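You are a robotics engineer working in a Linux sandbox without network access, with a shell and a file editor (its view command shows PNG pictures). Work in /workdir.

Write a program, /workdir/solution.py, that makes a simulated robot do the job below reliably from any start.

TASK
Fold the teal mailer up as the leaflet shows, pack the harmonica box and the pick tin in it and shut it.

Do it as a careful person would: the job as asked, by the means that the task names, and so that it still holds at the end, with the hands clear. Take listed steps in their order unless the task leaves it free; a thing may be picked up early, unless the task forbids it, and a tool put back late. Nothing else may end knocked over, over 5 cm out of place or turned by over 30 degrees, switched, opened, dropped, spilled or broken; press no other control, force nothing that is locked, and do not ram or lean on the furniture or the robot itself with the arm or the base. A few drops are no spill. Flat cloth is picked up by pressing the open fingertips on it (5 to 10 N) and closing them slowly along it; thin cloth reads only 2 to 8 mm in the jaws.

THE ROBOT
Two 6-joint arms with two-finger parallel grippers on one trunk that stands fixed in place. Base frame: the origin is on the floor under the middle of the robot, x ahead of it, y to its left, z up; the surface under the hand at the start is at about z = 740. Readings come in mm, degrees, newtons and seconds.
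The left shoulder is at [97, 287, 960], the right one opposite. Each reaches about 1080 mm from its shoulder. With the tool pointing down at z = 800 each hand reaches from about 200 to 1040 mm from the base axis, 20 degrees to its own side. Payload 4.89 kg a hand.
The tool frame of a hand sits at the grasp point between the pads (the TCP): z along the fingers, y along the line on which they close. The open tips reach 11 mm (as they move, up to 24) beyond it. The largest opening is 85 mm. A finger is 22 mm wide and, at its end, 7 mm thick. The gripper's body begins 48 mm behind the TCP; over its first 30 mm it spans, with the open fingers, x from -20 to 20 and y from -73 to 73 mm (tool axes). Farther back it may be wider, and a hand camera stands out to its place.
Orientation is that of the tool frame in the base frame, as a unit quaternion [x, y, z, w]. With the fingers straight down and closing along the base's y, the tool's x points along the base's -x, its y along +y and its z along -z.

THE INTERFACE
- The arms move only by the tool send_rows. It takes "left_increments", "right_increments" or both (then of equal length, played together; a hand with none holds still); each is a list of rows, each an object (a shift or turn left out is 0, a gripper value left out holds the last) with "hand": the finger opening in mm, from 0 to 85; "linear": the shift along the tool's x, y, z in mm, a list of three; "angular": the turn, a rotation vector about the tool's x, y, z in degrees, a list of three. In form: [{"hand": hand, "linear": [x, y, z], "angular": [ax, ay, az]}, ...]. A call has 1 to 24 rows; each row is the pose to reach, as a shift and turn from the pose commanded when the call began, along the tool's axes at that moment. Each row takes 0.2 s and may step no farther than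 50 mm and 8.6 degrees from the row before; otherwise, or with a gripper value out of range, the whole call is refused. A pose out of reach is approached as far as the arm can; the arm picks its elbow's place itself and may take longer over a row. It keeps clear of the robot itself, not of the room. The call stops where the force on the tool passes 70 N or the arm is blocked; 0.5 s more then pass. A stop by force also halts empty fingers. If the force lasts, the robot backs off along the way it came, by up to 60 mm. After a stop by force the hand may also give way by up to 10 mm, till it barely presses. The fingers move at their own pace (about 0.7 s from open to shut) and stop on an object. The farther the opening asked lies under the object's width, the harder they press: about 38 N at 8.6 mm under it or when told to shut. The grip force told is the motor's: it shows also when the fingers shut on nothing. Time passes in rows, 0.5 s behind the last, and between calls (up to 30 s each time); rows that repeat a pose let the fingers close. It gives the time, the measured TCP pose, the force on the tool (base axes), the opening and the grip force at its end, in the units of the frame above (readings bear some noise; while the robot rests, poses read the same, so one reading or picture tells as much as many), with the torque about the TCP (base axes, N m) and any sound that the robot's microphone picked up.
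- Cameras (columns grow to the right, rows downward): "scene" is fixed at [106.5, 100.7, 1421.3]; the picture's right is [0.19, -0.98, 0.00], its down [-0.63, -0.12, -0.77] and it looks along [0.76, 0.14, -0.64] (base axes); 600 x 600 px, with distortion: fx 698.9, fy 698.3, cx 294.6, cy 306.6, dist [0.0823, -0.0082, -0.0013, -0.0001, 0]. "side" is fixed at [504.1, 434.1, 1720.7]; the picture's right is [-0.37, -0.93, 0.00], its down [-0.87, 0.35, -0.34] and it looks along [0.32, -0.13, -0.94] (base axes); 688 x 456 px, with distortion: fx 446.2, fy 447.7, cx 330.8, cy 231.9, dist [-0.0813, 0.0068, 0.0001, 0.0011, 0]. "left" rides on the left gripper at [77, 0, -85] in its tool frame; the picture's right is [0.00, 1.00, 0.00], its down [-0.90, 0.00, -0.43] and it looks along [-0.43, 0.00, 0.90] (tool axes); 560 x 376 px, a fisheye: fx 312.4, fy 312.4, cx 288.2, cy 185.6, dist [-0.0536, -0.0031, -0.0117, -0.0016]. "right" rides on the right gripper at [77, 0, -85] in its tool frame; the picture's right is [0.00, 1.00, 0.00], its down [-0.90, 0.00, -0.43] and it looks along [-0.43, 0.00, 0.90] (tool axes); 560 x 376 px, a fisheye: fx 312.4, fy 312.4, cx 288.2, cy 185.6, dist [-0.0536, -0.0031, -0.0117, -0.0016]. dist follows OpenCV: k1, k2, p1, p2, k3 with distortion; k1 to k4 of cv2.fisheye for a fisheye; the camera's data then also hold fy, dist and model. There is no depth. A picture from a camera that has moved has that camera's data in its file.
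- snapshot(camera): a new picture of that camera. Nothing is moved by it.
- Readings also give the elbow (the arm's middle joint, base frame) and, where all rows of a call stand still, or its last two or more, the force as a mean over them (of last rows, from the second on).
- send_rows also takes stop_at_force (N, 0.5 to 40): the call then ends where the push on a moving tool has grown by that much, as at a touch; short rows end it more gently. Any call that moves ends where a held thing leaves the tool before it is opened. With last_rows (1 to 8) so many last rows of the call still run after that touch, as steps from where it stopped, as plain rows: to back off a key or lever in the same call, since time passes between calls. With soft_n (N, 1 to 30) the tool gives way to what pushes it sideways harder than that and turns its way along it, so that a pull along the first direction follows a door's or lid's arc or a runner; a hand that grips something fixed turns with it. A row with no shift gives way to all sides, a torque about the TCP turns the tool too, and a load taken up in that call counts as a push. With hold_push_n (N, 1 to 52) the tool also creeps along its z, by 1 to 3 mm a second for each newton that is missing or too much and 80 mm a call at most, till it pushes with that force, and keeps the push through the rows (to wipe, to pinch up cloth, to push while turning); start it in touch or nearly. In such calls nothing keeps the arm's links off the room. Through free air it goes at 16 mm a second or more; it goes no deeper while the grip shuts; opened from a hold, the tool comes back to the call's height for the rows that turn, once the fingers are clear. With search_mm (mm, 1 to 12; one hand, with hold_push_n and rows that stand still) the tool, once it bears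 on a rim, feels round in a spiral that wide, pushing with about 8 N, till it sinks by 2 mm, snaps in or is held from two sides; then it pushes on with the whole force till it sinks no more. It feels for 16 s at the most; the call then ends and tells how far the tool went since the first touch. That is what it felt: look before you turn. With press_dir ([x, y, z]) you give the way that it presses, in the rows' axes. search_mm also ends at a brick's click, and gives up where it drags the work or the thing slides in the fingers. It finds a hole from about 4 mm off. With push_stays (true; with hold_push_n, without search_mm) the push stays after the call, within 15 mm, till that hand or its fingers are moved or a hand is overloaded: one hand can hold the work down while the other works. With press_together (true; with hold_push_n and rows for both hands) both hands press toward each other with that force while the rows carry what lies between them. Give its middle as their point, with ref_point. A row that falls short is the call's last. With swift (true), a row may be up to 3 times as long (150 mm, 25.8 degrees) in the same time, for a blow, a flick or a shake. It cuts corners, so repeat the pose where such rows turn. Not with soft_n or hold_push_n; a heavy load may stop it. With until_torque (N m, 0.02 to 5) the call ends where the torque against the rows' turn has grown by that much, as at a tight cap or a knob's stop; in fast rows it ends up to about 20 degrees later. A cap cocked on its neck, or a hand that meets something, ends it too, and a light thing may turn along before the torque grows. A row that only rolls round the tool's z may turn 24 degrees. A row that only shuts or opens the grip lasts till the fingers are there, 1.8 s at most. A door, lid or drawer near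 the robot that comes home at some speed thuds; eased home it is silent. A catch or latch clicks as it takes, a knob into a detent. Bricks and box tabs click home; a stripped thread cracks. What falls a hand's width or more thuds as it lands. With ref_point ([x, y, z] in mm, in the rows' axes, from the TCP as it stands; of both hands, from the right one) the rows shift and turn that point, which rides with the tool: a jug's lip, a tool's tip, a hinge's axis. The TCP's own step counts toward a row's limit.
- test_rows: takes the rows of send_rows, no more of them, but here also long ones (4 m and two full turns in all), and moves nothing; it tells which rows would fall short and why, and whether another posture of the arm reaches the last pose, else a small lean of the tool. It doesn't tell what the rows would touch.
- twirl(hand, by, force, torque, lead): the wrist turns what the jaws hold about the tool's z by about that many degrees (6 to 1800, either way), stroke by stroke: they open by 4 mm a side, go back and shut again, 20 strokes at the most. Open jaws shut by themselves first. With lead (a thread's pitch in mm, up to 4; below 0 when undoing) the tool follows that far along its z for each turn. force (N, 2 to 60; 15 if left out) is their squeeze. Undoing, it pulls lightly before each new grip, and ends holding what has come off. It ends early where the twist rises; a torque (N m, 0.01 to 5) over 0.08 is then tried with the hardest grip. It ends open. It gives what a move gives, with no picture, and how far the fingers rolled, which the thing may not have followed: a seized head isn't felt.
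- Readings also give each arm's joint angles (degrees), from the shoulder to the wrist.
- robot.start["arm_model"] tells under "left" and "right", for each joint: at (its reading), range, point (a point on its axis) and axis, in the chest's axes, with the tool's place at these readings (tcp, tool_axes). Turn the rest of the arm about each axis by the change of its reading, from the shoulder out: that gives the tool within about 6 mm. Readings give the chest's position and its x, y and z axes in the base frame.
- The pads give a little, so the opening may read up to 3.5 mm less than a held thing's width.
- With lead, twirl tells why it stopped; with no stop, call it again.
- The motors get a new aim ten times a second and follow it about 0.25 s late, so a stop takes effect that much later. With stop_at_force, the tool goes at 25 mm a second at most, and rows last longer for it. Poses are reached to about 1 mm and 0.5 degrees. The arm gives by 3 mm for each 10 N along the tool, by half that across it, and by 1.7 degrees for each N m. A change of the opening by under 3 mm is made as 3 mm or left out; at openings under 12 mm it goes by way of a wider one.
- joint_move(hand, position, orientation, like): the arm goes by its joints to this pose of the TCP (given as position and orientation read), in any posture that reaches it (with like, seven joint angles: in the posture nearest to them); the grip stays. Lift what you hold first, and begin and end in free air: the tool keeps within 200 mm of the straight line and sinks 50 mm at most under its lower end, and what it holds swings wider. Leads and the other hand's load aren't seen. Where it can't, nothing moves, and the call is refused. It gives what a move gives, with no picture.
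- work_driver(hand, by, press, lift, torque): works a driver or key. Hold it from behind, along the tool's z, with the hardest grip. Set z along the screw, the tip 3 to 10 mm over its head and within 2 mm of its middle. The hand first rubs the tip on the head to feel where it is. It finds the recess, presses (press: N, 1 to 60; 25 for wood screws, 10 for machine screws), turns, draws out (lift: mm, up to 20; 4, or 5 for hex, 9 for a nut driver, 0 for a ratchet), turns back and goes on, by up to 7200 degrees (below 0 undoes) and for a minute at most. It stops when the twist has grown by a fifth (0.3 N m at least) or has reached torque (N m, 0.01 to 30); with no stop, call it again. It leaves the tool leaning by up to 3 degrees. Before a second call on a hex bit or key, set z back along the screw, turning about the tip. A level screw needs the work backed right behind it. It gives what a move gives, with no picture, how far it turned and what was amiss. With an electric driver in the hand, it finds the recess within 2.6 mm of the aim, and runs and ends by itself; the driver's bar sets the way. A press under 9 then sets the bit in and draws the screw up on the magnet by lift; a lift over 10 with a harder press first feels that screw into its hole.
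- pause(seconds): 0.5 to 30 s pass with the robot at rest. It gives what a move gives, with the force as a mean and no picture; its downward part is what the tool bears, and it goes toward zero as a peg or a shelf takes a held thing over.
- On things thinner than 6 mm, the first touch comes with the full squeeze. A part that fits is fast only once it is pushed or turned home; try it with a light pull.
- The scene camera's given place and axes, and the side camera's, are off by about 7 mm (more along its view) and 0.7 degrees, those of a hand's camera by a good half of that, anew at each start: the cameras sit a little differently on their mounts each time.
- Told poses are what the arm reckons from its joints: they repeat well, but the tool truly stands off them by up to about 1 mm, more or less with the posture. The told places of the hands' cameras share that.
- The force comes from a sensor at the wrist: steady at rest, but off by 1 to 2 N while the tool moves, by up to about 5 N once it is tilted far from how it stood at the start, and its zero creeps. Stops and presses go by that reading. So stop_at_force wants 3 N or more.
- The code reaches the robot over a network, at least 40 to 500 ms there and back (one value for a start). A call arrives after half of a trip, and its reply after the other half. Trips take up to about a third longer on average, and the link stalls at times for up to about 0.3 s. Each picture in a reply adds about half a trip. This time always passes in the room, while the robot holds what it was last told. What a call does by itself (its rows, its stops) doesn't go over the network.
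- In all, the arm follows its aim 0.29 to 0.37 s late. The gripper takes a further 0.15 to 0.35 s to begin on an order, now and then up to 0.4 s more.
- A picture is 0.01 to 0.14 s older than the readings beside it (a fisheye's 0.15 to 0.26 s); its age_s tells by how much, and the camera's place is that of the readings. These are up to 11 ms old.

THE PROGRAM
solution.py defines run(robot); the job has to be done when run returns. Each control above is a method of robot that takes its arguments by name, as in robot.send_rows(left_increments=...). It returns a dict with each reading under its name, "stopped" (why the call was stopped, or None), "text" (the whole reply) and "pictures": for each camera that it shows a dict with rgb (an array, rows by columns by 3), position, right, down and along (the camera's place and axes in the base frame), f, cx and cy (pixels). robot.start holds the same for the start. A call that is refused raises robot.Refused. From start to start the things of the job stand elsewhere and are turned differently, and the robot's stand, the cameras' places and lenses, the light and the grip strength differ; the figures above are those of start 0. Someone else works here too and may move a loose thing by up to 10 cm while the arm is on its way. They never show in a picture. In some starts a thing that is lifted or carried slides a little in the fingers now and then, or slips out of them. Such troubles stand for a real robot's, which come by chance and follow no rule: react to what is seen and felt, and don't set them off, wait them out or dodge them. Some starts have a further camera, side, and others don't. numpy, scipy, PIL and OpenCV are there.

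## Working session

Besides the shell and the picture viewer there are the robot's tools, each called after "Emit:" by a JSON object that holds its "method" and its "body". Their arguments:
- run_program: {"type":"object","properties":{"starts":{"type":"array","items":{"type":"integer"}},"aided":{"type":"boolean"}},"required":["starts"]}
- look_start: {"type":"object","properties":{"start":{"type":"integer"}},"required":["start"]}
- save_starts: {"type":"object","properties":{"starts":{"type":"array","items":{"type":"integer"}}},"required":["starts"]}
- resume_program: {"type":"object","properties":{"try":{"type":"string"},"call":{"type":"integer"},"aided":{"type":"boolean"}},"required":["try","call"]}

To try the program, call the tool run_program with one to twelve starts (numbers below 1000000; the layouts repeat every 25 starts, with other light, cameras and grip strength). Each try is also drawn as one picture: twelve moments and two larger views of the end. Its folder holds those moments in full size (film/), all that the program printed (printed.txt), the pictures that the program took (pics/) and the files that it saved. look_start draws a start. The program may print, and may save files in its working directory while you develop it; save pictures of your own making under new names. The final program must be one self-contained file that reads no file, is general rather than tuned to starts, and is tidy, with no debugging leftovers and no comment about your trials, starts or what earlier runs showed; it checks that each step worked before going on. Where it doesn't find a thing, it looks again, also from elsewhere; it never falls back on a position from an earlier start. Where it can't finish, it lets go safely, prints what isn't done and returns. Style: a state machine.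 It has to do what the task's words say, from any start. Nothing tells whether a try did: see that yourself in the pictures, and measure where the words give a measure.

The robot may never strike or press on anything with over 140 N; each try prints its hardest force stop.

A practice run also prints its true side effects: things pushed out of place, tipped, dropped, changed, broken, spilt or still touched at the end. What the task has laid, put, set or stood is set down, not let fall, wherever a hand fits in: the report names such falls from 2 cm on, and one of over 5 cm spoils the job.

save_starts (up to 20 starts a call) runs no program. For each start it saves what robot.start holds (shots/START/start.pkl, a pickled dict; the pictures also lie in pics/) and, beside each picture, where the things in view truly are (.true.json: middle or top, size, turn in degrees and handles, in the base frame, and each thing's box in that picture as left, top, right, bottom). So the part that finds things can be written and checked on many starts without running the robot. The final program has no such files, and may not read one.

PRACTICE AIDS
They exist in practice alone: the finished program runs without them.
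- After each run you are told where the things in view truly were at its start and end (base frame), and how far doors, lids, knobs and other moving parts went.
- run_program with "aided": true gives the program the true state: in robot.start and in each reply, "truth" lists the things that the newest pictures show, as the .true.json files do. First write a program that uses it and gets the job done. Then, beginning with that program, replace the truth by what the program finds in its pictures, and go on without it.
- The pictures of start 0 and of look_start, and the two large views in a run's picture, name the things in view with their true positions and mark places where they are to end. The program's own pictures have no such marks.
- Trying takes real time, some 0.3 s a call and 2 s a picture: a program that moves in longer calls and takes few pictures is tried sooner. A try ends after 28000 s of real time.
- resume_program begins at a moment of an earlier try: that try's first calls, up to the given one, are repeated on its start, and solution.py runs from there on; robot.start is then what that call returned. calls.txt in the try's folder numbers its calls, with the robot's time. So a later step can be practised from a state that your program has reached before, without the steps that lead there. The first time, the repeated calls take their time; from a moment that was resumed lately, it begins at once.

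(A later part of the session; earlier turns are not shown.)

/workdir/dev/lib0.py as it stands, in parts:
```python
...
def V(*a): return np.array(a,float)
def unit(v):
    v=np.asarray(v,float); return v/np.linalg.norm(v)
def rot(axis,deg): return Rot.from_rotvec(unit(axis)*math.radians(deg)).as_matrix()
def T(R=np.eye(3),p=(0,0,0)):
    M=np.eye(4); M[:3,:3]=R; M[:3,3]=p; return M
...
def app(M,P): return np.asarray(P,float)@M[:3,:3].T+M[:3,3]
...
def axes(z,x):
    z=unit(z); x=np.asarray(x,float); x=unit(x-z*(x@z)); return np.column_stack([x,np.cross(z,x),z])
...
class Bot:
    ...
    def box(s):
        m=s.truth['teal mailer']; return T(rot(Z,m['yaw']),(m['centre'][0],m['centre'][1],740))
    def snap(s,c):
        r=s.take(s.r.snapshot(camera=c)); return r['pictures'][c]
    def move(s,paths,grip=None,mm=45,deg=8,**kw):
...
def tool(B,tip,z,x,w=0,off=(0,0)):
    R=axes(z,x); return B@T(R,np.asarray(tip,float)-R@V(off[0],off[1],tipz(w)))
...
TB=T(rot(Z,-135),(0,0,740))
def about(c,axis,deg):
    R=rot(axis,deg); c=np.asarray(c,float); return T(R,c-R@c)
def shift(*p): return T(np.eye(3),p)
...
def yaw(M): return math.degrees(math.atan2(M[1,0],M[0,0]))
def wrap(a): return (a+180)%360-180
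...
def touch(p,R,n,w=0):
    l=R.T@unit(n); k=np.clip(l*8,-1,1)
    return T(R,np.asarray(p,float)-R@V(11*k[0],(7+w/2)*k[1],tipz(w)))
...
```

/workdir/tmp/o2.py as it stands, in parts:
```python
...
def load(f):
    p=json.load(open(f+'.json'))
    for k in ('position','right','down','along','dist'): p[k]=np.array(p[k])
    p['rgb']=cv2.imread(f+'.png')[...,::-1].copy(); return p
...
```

View /workdir/start0/pics/000_scene.png

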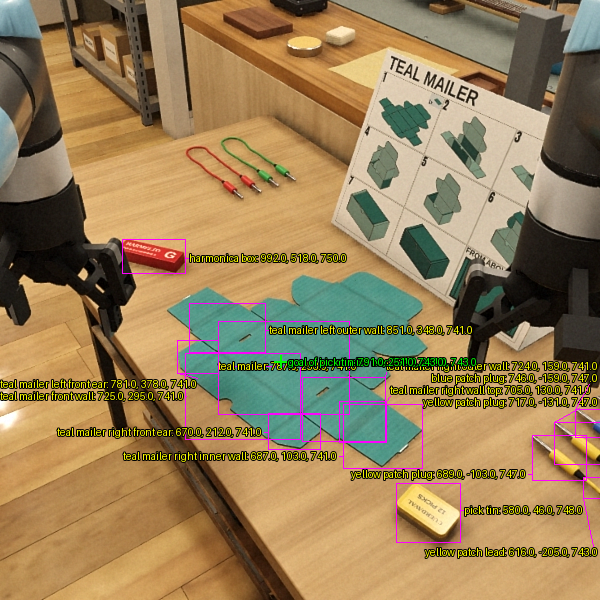

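View /workdir/runs/014_start2/film.png

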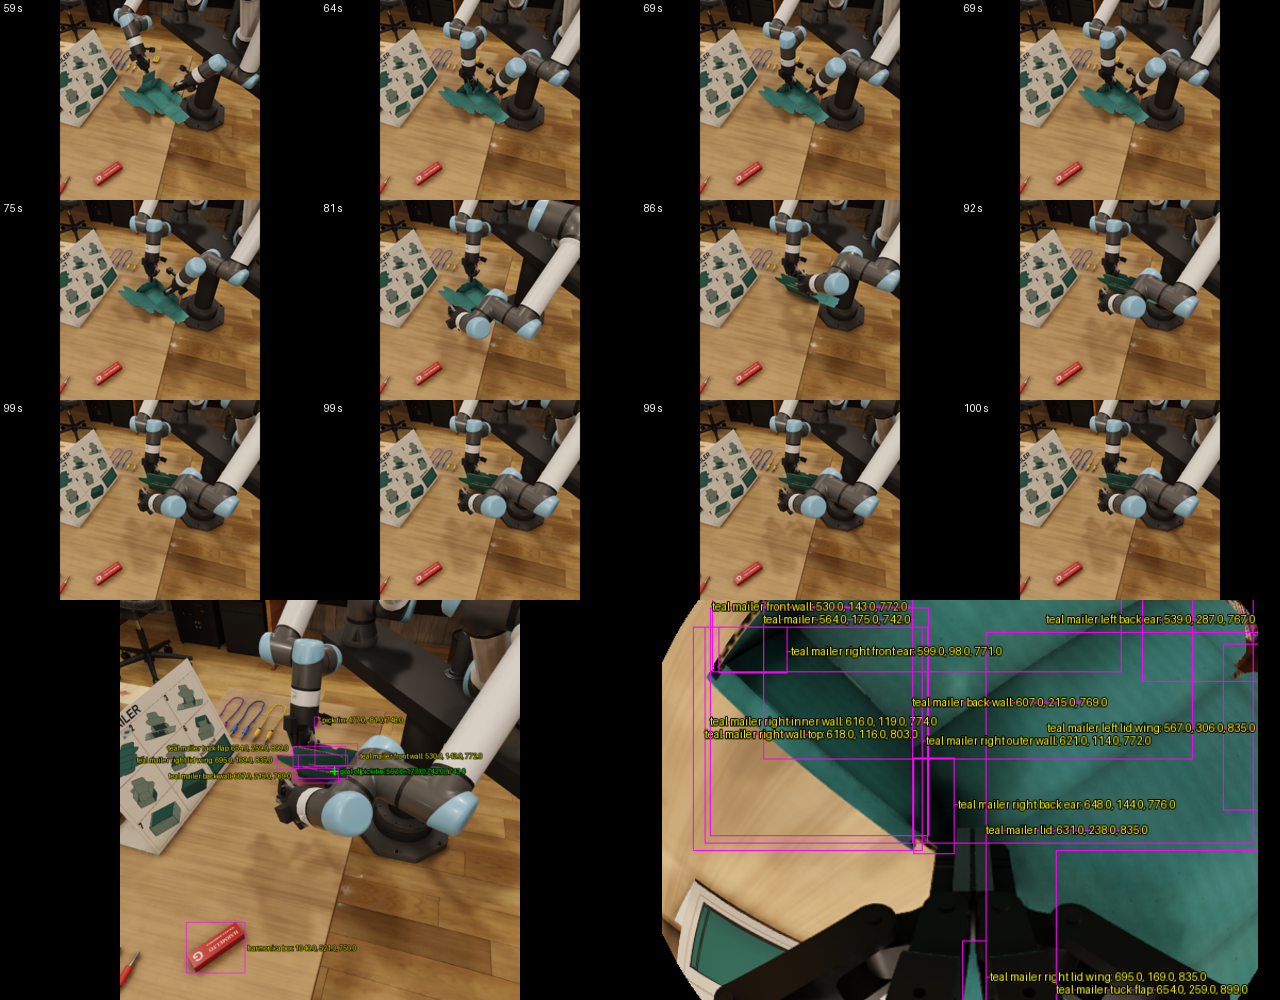

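```bash
cd /workdir; ls runs/*/pics | head -80; ls pics; cat tmp/o2.py
```

```text
runs/003_start0/pics:
000_left.json
000_left.png
000_right.json
000_right.png
000_scene.json
000_scene.png
000_side.json
000_side.png
003_left.json
003_left.png
006_left.json
006_left.png
008_left.json
008_left.png
010_left.json
010_left.png
013_left.json
013_left.png
015_left.json
015_left.png

runs/004_start0/pics:
000_left.json
000_left.png
000_right.json
000_right.png
000_scene.json
000_scene.png
000_side.json
000_side.png
009_side.json
009_side.png
011_side.json
011_side.png

runs/004_start25/pics:
000_left.json
000_left.png
000_right.json
000_right.png
000_scene.json
000_scene.png
000_side.json
000_side.png
009_side.json
009_side.png
011_side.json
011_side.png

runs/004_start50/pics:
000_left.json
000_left.png
000_right.json
000_right.png
000_scene.json
000_scene.png
000_side.json
000_side.png
009_side.json
009_side.png
011_side.json
011_side.png

runs/005_start0/pics:
000_left.json
000_left.png
000_right.json
000_right.png
000_scene.json
000_scene.png
000_side.json
000_side.png
009_side.json
009_side.png

runs/005_start25/pics:
000_left.json
000_left.png
000_right.json
import sys,json; sys.path.insert(0,'/workdir/dev')
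from lib0 import *
def load(f):
    p=json.load(open(f+'.json'))
    for k in ('position','right','down','along','dist'): p[k]=np.array(p[k])
    p['rgb']=cv2.imread(f+'.png')[...,::-1].copy(); return p
def ortho(p,B,x0,x1,y0,y1,s,z=2.8):
    X,Y=np.meshgrid(np.arange(x0,x1,1/s),np.arange(y1,y0,-1/s))
    uv=project(p,app(B,np.stack([X,Y,np.full_like(X,z)],-1))).astype(np.float32)
    return cv2.remap(p['rgb'],uv[...,0],uv[...,1],cv2.INTER_CUBIC)
if __name__=='__main__':
    B=T(rot(Z,-124),(787,253,740))
    ims=[ortho(load(f'runs/003_start0/pics/{n:03d}_left'),B,-240,240,-130,270,1.3) for n in (3,6,8,10,13,15)]
    cv2.imwrite('tmp/a.png',np.vstack([np.hstack(ims[:3]),np.hstack(ims[3:])])[...,::-1])
```

```bash
cd /workdir; python3 - <<'E'
import cv2,glob,numpy as np,json
fs=sorted(glob.glob('shots/*/pics/000_scene.png'),key=lambda f:int(f.split('/')[1]))[:25]
ims=[]
for f in fs:
    im=cv2.imread(f); h,w=im.shape[:2]; s=260/max(h,w); im=cv2.resize(im,None,fx=s,fy=s,interpolation=cv2.INTER_AREA)
    o=np.zeros((260,260,3),np.uint8); o[:im.shape[0],:im.shape[1]]=im[:260,:260]; cv2.putText(o,f.split('/')[1],(3,15),0,.5,(0,255,255)); ims.append(o)
cv2.imwrite('tmp/a.png',np.vstack([np.hstack(ims[i:i+5]) for i in range(0,25,5)]))
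E
python3 - <<'E'
import json
for s in range(25):
    t=json.load(open(f'/workdir/shots/{s}/pics/000_scene.true.json'))['things']
    d={x['name']:x for x in t}
    import os
    def uv(c): return '(%4.0f,%4.0f)'%((c[0]+c[1])/2**.5,(c[0]-c[1])/2**.5)
    e=[ (x['centre'][0]-x['centre'][1])/2**.5 for x in t if x['name']=='yellow patch plug']
    print(s,'edge',round(min(e)-347) if e else None,*[n[:4]+uv(d[n]['centre'])+'%5.0f'%d[n]['yaw'] for n in ('teal mailer','pick tin','harmonica box') if n in d], 'side' if os.path.exists(f'/workdir/shots/{s}/pics/000_side.png') else '', json.load(open(f'/workdir/shots/{s}/pics/000_scene.json'))['position'])
E
```

```text
0 edge 213 teal( 735, 378) -124 pick( 443, 378)   59 harm(1068, 335) -100 side [106.5, 100.7, 1421.3]
1 edge 213 teal( 830, 349) -141 pick( 494, 402)  -22 harm(1152, 363)  -66 side [318.3, 178.5, 1615.7]
2 edge 164 teal( 776, 308) -128 pick( 482, 355)   23 harm(1104, 367)    9 side [1048.5, 913.2, 1520.2]
3 edge 164 teal( 778, 256) -128 pick( 450, 299) -102 harm(1175, 293) -126 side [143.3, 164.4, 1508.2]
4 edge 164 teal( 805, 329) -105 pick( 461, 373) -159 harm(1138, 356) -125 side [265.5, 64.7, 1598.0]
5 edge 164 teal( 782, 300) -155 pick( 452, 360)   31 harm(1132, 346)  164 side [1088.7, 843.0, 1567.0]
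6 edge 213 teal( 820, 386)  150 pick( 501, 383)   -4 harm(1115, 409)  176 side [873.1, 1006.2, 1427.9]
7 edge 213 teal( 750, 370)  176 pick( 458, 424)   55 harm(1071, 378)  144 side [829.2, 907.2, 1444.0]
8 edge 213 teal( 730, 400)  -69 pick( 463, 340)   83 harm(1146, 291)  104 side [1039.6, 1072.8, 1415.2]
9 edge 164 teal( 772, 361)  -85 pick( 475, 339)   -5 harm(1109, 378)   70 side [945.2, 910.1, 1538.4]
10 edge 164 teal( 786, 316) -115 pick( 440, 291)   -8 harm(1147, 352)  164 side [846.6, 983.3, 1564.3]
11 edge 213 teal( 737, 321) -141 pick( 447, 402) -162 harm(1134, 341)  -22 side [758.6, 1000.5, 1469.4]
12 edge 164 teal( 776, 302) -176 pick( 502, 311)   68 harm(1132, 344)  -70 side [226.4, 281.1, 1630.7]
13 edge 164 teal( 718, 329)   97 pick( 441, 367)  -13 harm(1114, 296)   18 side [292.5, 7.5, 1572.2]
14 edge 163 teal( 799, 311) -142 pick( 489, 309)  -85 harm(1102, 355)  -84 side [876.6, 1068.3, 1370.1]
15 edge 213 teal( 770, 346) -149 pick( 502, 389)  100 harm(1126, 421)   -3 side [925.4, 986.7, 1462.0]
16 edge 164 teal( 699, 327)  165 pick( 442, 327)  148 harm(1102, 303)  115 side [669.8, 856.4, 1585.9]
17 edge 113 teal( 831, 268) -167 pick( 470, 310)  -86 harm(1163, 301)   70 side [735.0, 1162.5, 1408.7]
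18 edge 164 teal( 748, 311) -150 pick( 537, 370)    5 harm(1080, 373)   -8 side [994.8, 925.0, 1483.5]
19 edge 164 teal( 774, 363)  176 pick( 438, 342)  -90 harm(1086, 314) -160 side [1121.0, 956.0, 1381.0]
20 edge 164 teal( 811, 275) -136 pick( 468, 376) -120 harm(1093, 371)  167 side [282.9, 32.9, 1570.5]
21 edge 213 teal( 790, 319) -107 pick( 477, 360) -152 harm(1149, 401) -146 side [282.2, 88.2, 1617.8]
22 edge 164 teal( 795, 346) -165 pick( 481, 335)  108 harm(1131, 307)   88 side [7.8, 189.6, 1361.0]
23 edge 164 teal( 801, 336)  164 pick( 518, 330) -115 harm(1131, 368)  -79 side [303.4, 96.5, 1625.3]
24 edge 164 teal( 759, 281) -159 pick( 518, 373)  -26 harm(1087, 373) -180 side [1099.5, 954.8, 1393.7]
```

View /workdir/tmp/a.png

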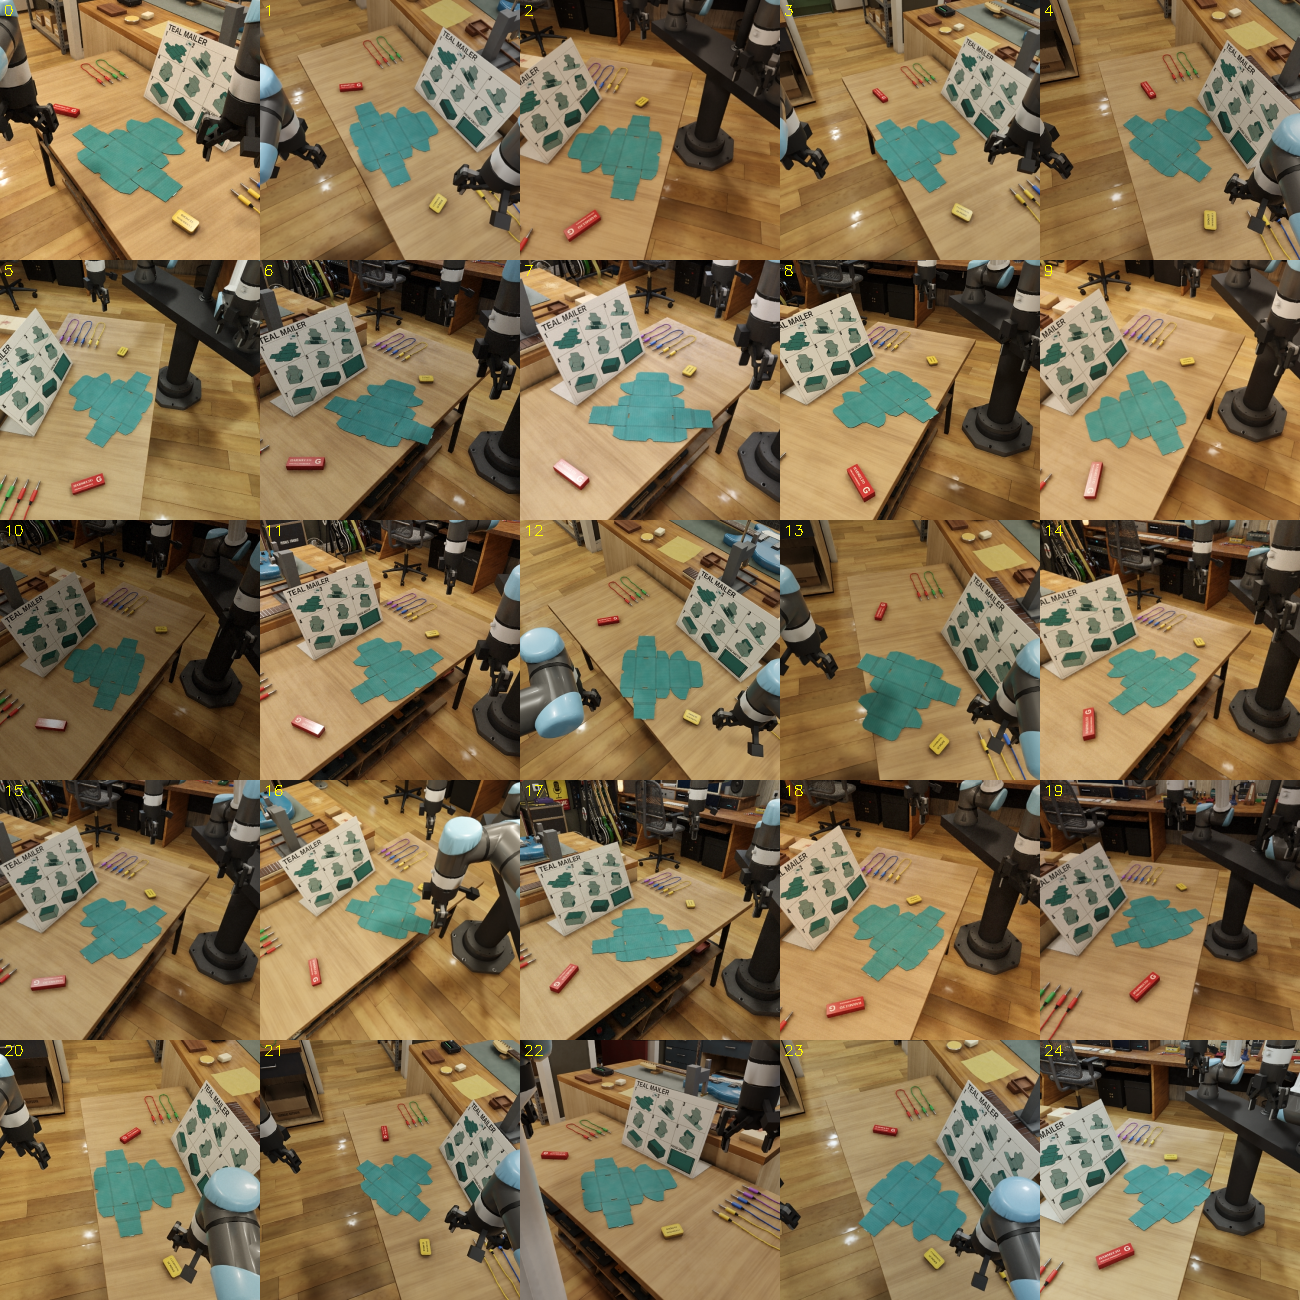

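```bash
cd /workdir; for d in runs/00[4-9]*; do echo == $d; grep -i -m3 -E "drag|press|slid" $d/printed.txt | cut -c1-220; done; grep -n -A14 "def prepare" runs/008_start13/solution.py; python3 - <<'E'
import json
S=set()
for s in range(40):
    t=json.load(open(f'/workdir/shots/{s}/pics/000_scene.true.json'))['things']
    S|={(x['name'],tuple(x['size'])) for x in t if x['name'] in('teal mailer','pick tin','harmonica box','teal mailer inside')}
print(S)
E
```

```text
== runs/004_start0
== runs/004_start25
== runs/004_start50
== runs/005_start0
== runs/005_start25
== runs/005_start50
== runs/006_start0
== runs/006_start25
== runs/006_start50
== runs/007_start25
== runs/008_start0
== runs/008_start13
== runs/008_start25
== runs/008_start50
== runs/009_start0
dragged t=17 box[-47.4  29.5   2. ] y9.0 t0 FL[ 0.4 -0.2 -0.6] FR[-0.  -0.1  0.1] w85.1/59.9 
== runs/009_start2
dragged t=16 box[-38.9  10.6   2. ] y8.0 t0 FL[ 0.3 -0.1 -0.9] FR[ 0.2 -0.4 -0.1] w85.2/60.0 lbe=1
== runs/009_start25
dragged t=17 box[-41.7  25.3   2. ] y9.0 t0 FL[-0.3  0.6 -0.1] FR[ 0.1 -0.5 -0.4] w85.2/60.0 
{('harmonica box', (108.0, 33.0, 21.0)), ('teal mailer', (166.0, 91.0, 3.0)), ('pick tin', (61.0, 39.0, 17.0)), ('teal mailer inside', (122.0, 64.0))}
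```

```bash
cd /workdir; cat runs/009_start0/calls.txt | head -14 | cut -c1-260; head -5 runs/009_start0/log.txt; cat runs/008_start13/printed.txt | cut -c1-250 | head -40; tail -50 runs/008_start13/solution.py
```

```text
1 3.1 s send_rows
2 5.7 s send_rows
3 8.2 s send_rows
4 9.7 s send_rows
5 11.4 s send_rows
6 12.9 s send_rows
7 17.0 s send_rows
8 21.1 s send_rows
9 21.3 s snapshot
10 22.9 s send_rows
11 24.8 s send_rows
12 26.3 s send_rows
13 29.1 s send_rows
14 32.1 s send_rows
press t=13 box[0. 0. 1.] y0.0 t0 FL[ 1.3 -3.5 10. ] FR[ 0.  -0.2 -0.3] w85.5/59.9 
dragged t=17 box[-47.4  29.5   2. ] y9.0 t0 FL[ 0.4 -0.2 -0.6] FR[-0.  -0.1  0.1] w85.1/59.9 
at wall t=23 box[ 0. -0.  2.] y0.0 t0 FL[-10.  -26.2  -5.1] FR[-0.7 -0.   4. ] w31.4/0.0 
pinched t=25 box[ 0. -0.  2.] y0.0 t0 FL[-10.2 -27.7  -1. ] FR[-0.7 -0.6  3.9] w3.3/0.0 
pressed t=26 box[ 0. -0.  1.] y0.0 t0 FL[ -9.1 -27.6  -1.5] FR[ 0.2 -0.7 14.3] w3.3/0.0 
variant D
stopped: stopped in row 15 (right hand): the arm was blocked (forearm on someth []
[572.8, 336.8, 878.4] [-0.467, 0.595, 0.461, 0.463]
stopped: stopped in row 3 (right hand): the arm was blocked (forearm on somethi []
stopped: stopped in row 7 (right hand): the arm was blocked (forearm on somethi []
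[573.5, 365.3, 899.4] [-0.278, 0.672, 0.625, 0.283]
88.61449193954468
    def H(x,y,z): return tool(B,(x,y,z),(-1,0,-1),(0,1,0),off=(0,7))
    def lift(c,u,R0,hold,pre,upto,cam):
        L=lambda r,z: poke(B,c+r*u+z*Z,-Z,cam,-u)
        b.move({'left':[L(R0+6,80),L(R0+6,6),L(R0+6,-1.5),L(R0+6,-1.5)],'right':[H(*hold,100),H(*hold,8),H(*hold,-12),H(*hold,-12)]},{'left':0,'right':0})
        R=R0-pre
        b.move({'left':[L(R0+2,-1.5),L(R0,-1.5),L(R,-1.5),L(R,-1.5)]+[L(R*cs(a)[0],-1.5+R*cs(a)[1]) for a in (2,5,9,14,20,20,20)]}); say('20')
        b.move({'left':[L(R*cs(a)[0],-1.5+R*cs(a)[1]) for a in list(range(26,upto,7))+[upto]*3]}); say(upto)
        return L
    def P(c,u,a,r,cam,tilt=30):
        co,si=cs(a); rad=co*u+si*Z; n=-si*u+co*Z
        return poke(B,c+1.5*Z+r*rad-1.5*n,-Z*cs(tilt)[0]-u*cs(tilt)[1],cam,n)
    if var=='A':
        c=V(25,-45.5,0); u=V(0,-1,0); L=lift(c,u,60.2,(25,-15),6,60,(-1,0,0))
        p=lambda a,r=50:P(c,u,a,r,u)
        b.move({'left':[L(50,70),L(90,60),p(15,80)],'right':[H(25,-15,10),H(25,34,10),H(25,34,-10)]}); say('free')
        b.move({'left':[p(15,56),p(25,54)]+[p(a) for a in (35,50,70,90,105,120,120,120)]}); say('120')
        back=[p(a) for a in (100,80,60,40)]+[p(40,70)]
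        b.move({'left':back}); say('free')
        b.move({'left':[p(a) for a in (40,60,80,100,120)]}); b.take(robot.pause(seconds=6)); say('120 held')
        b.move({'left':back}); say('free')
        b.move({'left':[p(a) for a in (40,60,80,100,120,135,150,150,150)]}); say('150')
        b.move({'left':[p(125)]+back}); say('free')
        b.move({'left':[p(a) for a in (40,60,80,100,120,135,150,160,170,177,177,177)]}); say('177')
        b.move({'left':[p(150),p(125)]+back}); say('free')
    if var=='C':
        c=V(-80,-72,0); u=V(-1,0,0); L=lift(c,u,39,(0,-72),5,70,(0,-1,0))
        p=lambda a,r=31:P(c,u,a,r,(0,-1,0),20)
        b.move({'left':[L(30,50),L(60,40),p(20,60)]}); say('free')
        b.move({'left':[p(20,36)]+[p(a) for a in (35,50,70,90,105,120,120,120)]}); say('120')
        back=[p(a) for a in (100,80,60,40)]+[p(40,50)]
        b.move({'left':back}); say('free')
        b.move({'left':[p(a) for a in (40,60,80,100,120,135,150,150,150)]}); say('150')
        b.move({'left':[p(125)]+back}); say('free')
        b.move({'left':[p(a) for a in (40,60,80,100,120,135,150,160,170,180,180,180)]}); say('180')
        b.move({'left':[p(150),p(125)]+back}); say('free')
    if var=='B':
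        c=V(-83,25,0); u=V(-1,0,0); L=lift(c,u,126,(20,15),3,50,(0,-1,0))
        b.move({'left':[L(100,110),L(140,100)]}); say('free'); b.snap('side')
    if var=='D':
        R=axes((0,0,-1),(-1,0,0)); Rd=rot((0,1,0),15)@R
        for k in ((90,-40),(150,20),(90,130),(30,200),(-100,100)):
            c=app(B,(k[0],k[1],0))
            b.move({'left':[T(Rd,c+V(0,0,150)-Rd@V(77,0,-85)+V(0,0,0))]},{'left':85}); b.snap('left')
        Lp=T(R,(600,330,1000)); 
        cam=app(Lp,(77,0,-85)); f=cam+230*(Lp[:3,:3]@V(-0.2,0,0.98))
        Rr=axes((0,1,0),(0,0,-1))
        b.move({'left':[Lp],'right':[T(Rr,f+V(0,50,0))]},{'right':0}); b.snap('left'); print(b.last['right_position'],b.last['right_orientation'])
        b.move({'right':[T(Rr,f+V(0,50,0))]*4},{'right':85}); b.snap('left')
        b.move({'right':[T(axes((0,1,0),(-1,0,0)),f+V(0,50,0))]},{'right':0}); b.snap('left'); print(b.last['right_position'],b.last['right_orientation'])
    print(time.time()-t0)
```

```bash
cd /workdir; cat tmp/edge.py; cat > dev/x3.py <<'E'
def lookpose(p,dist,a,tilt=0):
    R=rot(Z,a)@rot(Y,-tilt)@axes(-Z,-X)
    d=R@unit((-.26,0,.97))
    return T(R,np.asarray(p,float)-d*dist-R@V(77,0,-85))
def run(robot):
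    b=Bot(robot); B=b.box(); c=B[:3,3]; m=app(B,(0,50,0)); b.edge=160
    tin=V(*b.truth['pick tin']['centre']); ha=V(*b.truth['harmonica box']['centre'])
    b.move({'left':[lookpose(m,380,-35)]}); b.snap('left'); b.snap('scene')
    b.move({'left':[lookpose(c,230,35)]}); b.snap('left')
    b.move({'left':[lookpose(app(TB,(-700,170,0)),260,-45)],'right':[lookpose(tin,220,30)]}); b.snap('left'); b.snap('right')
    b.move({'right':[lookpose(tin+V(-60,-160,0),330,30)]})
    u=TB[:3,:3]@X
    def drag(tag,w,depth,d,turn=0,mm=20,lean=(0,0),p=(0,0),a=0):
        B=b.box(); q=app(B,(*p,3))
        R=rot(Z,a)@rot(Y,lean[0])@rot(X,lean[1])@axes(-Z,-X)
        P=touch(q,R,-Z,w) if any(lean) else tool(np.eye(4),q,R[:,2],R[:,0],w)
        b.move({'left':[shift(0,0,25)@P,shift(0,0,8)@P,shift(0,0,8)@P]},{'left':w})
        P=shift(0,0,-depth)@P
        b.move({'left':[P,P]}); F0=V(*b.last['left_force'])
        D=shift(*(d*u))@about(q,Z,turn)
        b.move({'left':[D@P,D@P]},mm=mm,deg=5); F=V(*b.last['left_force']); B1=b.box()
        b.move({'left':[shift(0,0,25)@D@P]}); B2=b.box()
        print(tag,'F0',F0,'F',F,'slip',(app(B1,(*p,0))-app(D@B,(*p,0)))[:2],(app(B2,(*p,0))-app(D@B,(*p,0)))[:2],'yaw %.0f'%wrap(yaw(B2)-yaw(D@B)))
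    drag('open 2.5',85,2.5,70); drag('open 6',85,6,-70); drag('open 12',85,12,70); drag('open6 slow',85,6,-70,mm=7)
    drag('turn 3',85,3,0,30); drag('turn 10',85,10,0,-30)
    drag('closed 3',0,3,70); drag('closed 8',0,8,-70); drag('lean',0,4,70,lean=(-25,0)); drag('leanx',0,4,-70,lean=(0,25))
    r=unit((ha[0]-60,ha[1]-420,0)); a=math.degrees(math.atan2(r[1],r[0]))
    b.move({'left':[shift(0,0,150)@b.cmd['left'],lookpose(ha,260,a,30)]},{'left':85}); b.snap('left')
    R=rot(Z,a)@rot(Y,-36)@axes(-Z,-X); P=touch(V(ha[0],ha[1],761)+5*r,R,-Z)
    b.move({'left':[shift(0,0,40)@P,shift(0,0,8)@P,shift(0,0,-3)@P,shift(0,0,-3)@P]},{'left':0}); F0=b.last['left_force']
    b.move({'left':[shift(*(-150*r-3*Z))@P]*2},mm=20); print('harm',F0,b.last['left_force'],V(*b.truth['harmonica box']['centre'])-ha+150*r,b.truth['harmonica box']['tilt'])
    b.move({'left':[lookpose(b.truth['harmonica box']['centre'],220,a,0)]},{'left':85}); b.snap('left')
E
cd dev; for s in 2 10 7 15; do python3 chk.py x3.py $s 2>&1 | grep -E "IK|clock|Err" ; done
```

```text
import sys,glob,json,os; sys.path[:0]=['/workdir/dev','/workdir/tmp']
from lib0 import *; from o2 import load,ortho
ims=[]
B=T(rot(Z,-135),(0,0,740))
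for n in range(0,8):
    th={}
    for f in glob.glob(f'shots/{n}/pics/*.true.json'):
        for t in json.load(open(f))['things']: th.setdefault(t['name'],[]).append(t)
    def uv(c): return round((c[0]+c[1])/2**.5),round((c[0]-c[1])/2**.5)
    print(n,{k:sorted({uv(t['centre']) for t in v}) for k,v in th.items() if ('plug' in k or 'leaflet' in k) and 'centre' in v[0]})
    for c in ('scene','left'):
        im=ortho(load(f'shots/{n}/pics/000_{c}'),B,-1300,-100,100,800,.4,0)
        if 'yellow patch plug' in th:
            e=min(uv(t['centre'])[1] for t in th['yellow patch plug'])-347
            cv2.line(im,(0,int((800-e)*.4)),(480,int((800-e)*.4)),(255,0,0),1)
        ims.append(im)
cv2.imwrite('tmp/a.png',np.vstack([np.hstack(ims[i:i+4]) for i in range(0,16,4)])[...,::-1])
IK? left [-14.1  81.4   0.   88.5  89.   -8.1] -24.54988569667455
    g['run'](m); b=bots[0]; print('clock',m.st['clock'],'calls',m.calls)
IndexError: list index out of range
IK? left [-16.1  81.6   0.   88.7  89.   -7.9] -49.36277920152679
    g['run'](m); b=bots[0]; print('clock',m.st['clock'],'calls',m.calls)
IndexError: list index out of range
IK? left [-12.5  81.2   0.   88.3  89.   -8.3] -5.920409350900172
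    g['run'](m); b=bots[0]; print('clock',m.st['clock'],'calls',m.calls)
IndexError: list index out of range
IK? left [-12.7  83.8   0.   98.   87.9  -8. ] -9.94301155552182
    g['run'](m); b=bots[0]; print('clock',m.st['clock'],'calls',m.calls)
IndexError: list index out of range
```

```bash
cd /workdir/dev; sed -i "s/b.snap('left')\$/b.snap('left'); say(b,'look')/" x3.py; for s in 10 15; do python3 chk.py x3.py $s 2>&1 | cut -c1-150 ; done; tail -c 600 ../solution.py
```

```text
open 2.5 F0 [0.2 0.3 0.1] F [0.2 0.3 0.1] slip [49.5 49.5] [49.5 49.5] yaw 0
open 6 F0 [0.2 0.3 0.1] F [0.2 0.3 0.1] slip [-49.5 -49.5] [-49.5 -49.5] yaw 0
open 12 F0 [0.2 0.3 0.1] F [0.2 0.3 0.1] slip [49.5 49.5] [49.5 49.5] yaw 0
open6 slow F0 [0.2 0.3 0.1] F [0.2 0.3 0.1] slip [-49.5 -49.5] [-49.5 -49.5] yaw 0
turn 3 F0 [0.2 0.3 0.1] F [0.2 0.3 0.1] slip [0. 0.] [0. 0.] yaw -30
turn 10 F0 [0.2 0.3 0.1] F [0.2 0.3 0.1] slip [0. 0.] [0. 0.] yaw 30
closed 3 F0 [0.2 0.3 0.1] F [0.2 0.3 0.1] slip [49.5 49.5] [49.5 49.5] yaw 0
closed 8 F0 [0.2 0.3 0.1] F [0.2 0.3 0.1] slip [-49.5 -49.5] [-49.5 -49.5] yaw 0
lean F0 [0.2 0.3 0.1] F [0.2 0.3 0.1] slip [49.5 49.5] [49.5 49.5] yaw 0
leanx F0 [0.2 0.3 0.1] F [0.2 0.3 0.1] slip [-49.5 -49.5] [-49.5 -49.5] yaw 0
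harm [0.2, 0.3, 0.1] [0.2, 0.3, 0.1] [148.5  21.1   0. ] 0
IK? left [-16.1  81.6   0.   88.7  89.   -7.9] -49.36277920152679
clock 84.6 calls 48
look       hands  183Ag table L[125. 157. 237.] R[307. 339. 160.] [ -4  40  76 115  90  31] [32 25 72 96 90 32] 9 0
look       hands  150gg table L[ -9.  23. 102.] R[124. 156. 160.] [-18  56  56 141  85  -8] [ 28   7 106 114  90  -2] 11 6
look       hands  295Ag table L[ 18.  44. 111.] R[230. 262. 160.] [-16  80   0  80  90  -7] [ 28   7 106 114  90  -2] 28 0
open 2.5 F0 [-0.1  0.  -0.1] F [-0.1  0.  -0.1] slip [49.5 49.5] [49.5 49.5] yaw 0
open 6 F0 [-0.1  0.  -0.1] F [-0.1  0.  -0.1] slip [-49.5 -49.5] [-49.5 -49.5] yaw 0
open 12 F0 [-0.1  0.  -0.1] F [-0.1  0.  -0.1] slip [49.5 49.5] [49.5 49.5] yaw 0
open6 slow F0 [-0.1  0.  -0.1] F [-0.1  0.  -0.1] slip [-49.5 -49.5] [-49.5 -49.5] yaw 0
turn 3 F0 [-0.1  0.  -0.1] F [-0.1  0.  -0.1] slip [0. 0.] [0. 0.] yaw -30
turn 10 F0 [-0.1  0.  -0.1] F [-0.1  0.  -0.1] slip [0. 0.] [0. 0.] yaw 30
closed 3 F0 [-0.1  0.  -0.1] F [-0.1  0.  -0.1] slip [49.5 49.5] [49.5 49.5] yaw 0
closed 8 F0 [-0.1  0.  -0.1] F [-0.1  0.  -0.1] slip [-49.5 -49.5] [-49.5 -49.5] yaw 0
lean F0 [-0.1  0.  -0.1] F [-0.1  0.  -0.1] slip [49.5 49.5] [49.5 49.5] yaw 0
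leanx F0 [-0.1  0.  -0.1] F [-0.1  0.  -0.1] slip [-49.5 -49.5] [-49.5 -49.5] yaw 0
harm [-0.1, 0.0, -0.1] [-0.1, 0.0, -0.1] [149.6  11.4   0. ] 0
IK? left [-12.7  83.8   0.   98.   87.9  -8. ] -9.94301155552182
clock 84.4 calls 48
look       hands  233gg table L[125. 157. 237.] R[227. 259. 160.] [ -2  41  73 114  90  33] [ 22  25  84 109  90  22] 10 0
look       hands  152gg table L[ -9.  23. 102.] R[124. 156. 160.] [-14  60  47 136  85  -8] [ 21  17  94 111  90  -9] 12 7
look       hands  324Ag table L[ 18.  44. 110.] R[230. 262. 160.] [-12  80   0  80  90  -7] [ 21  17  94 111  90  -9] 42 0
ve({'left':[shift(0,0,150)@b.cmd['left'],lookpose(ha,260,a,30)]},{'left':85}); b.snap('left'); say(b,'look')
    R=rot(Z,a)@rot(Y,-36)@axes(-Z,-X); P=touch(V(ha[0],ha[1],761)+5*r,R,-Z)
    b.move({'left':[shift(0,0,40)@P,shift(0,0,8)@P,shift(0,0,-3)@P,shift(0,0,-3)@P]},{'left':0}); F0=b.last['left_force']
    b.move({'left':[shift(*(-150*r-3*Z))@P]*2},mm=20); print('harm',F0,b.last['left_force'],V(*b.truth['harmonica box']['centre'])-ha+150*r,b.truth['harmonica box']['tilt'])
    b.move({'left':[lookpose(b.truth['harmonica box']['centre'],220,a,0)]},{'left':85}); b.snap('left'); say(b,'look')
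```

```bash
cd /workdir/dev; sed -i "s/u=TB\[:3,:3\]@X/u=-TB[:3,:3]@Y/" x3.py; python3 chk.py x3.py 7 2>&1 | tail -3 | cut -c1-150
```

```text
look       hands  169AA table L[125. 157. 237.] R[258. 290. 160.] [  1  43  71 113  90  36] [ 28  22  83 105  90  28] 9 0
look       hands  182Ag table L[ -9.  23. 102.] R[124. 156. 160.] [-14  49  68 147  85  -9] [ 16  13 100 113  90 -14] 12 6
look       hands  380Ag table L[ 18.  44. 111.] R[230. 262. 160.] [-12  80   0  80  90  -8] [ 16  13 100 113  90 -14] 45 0
```

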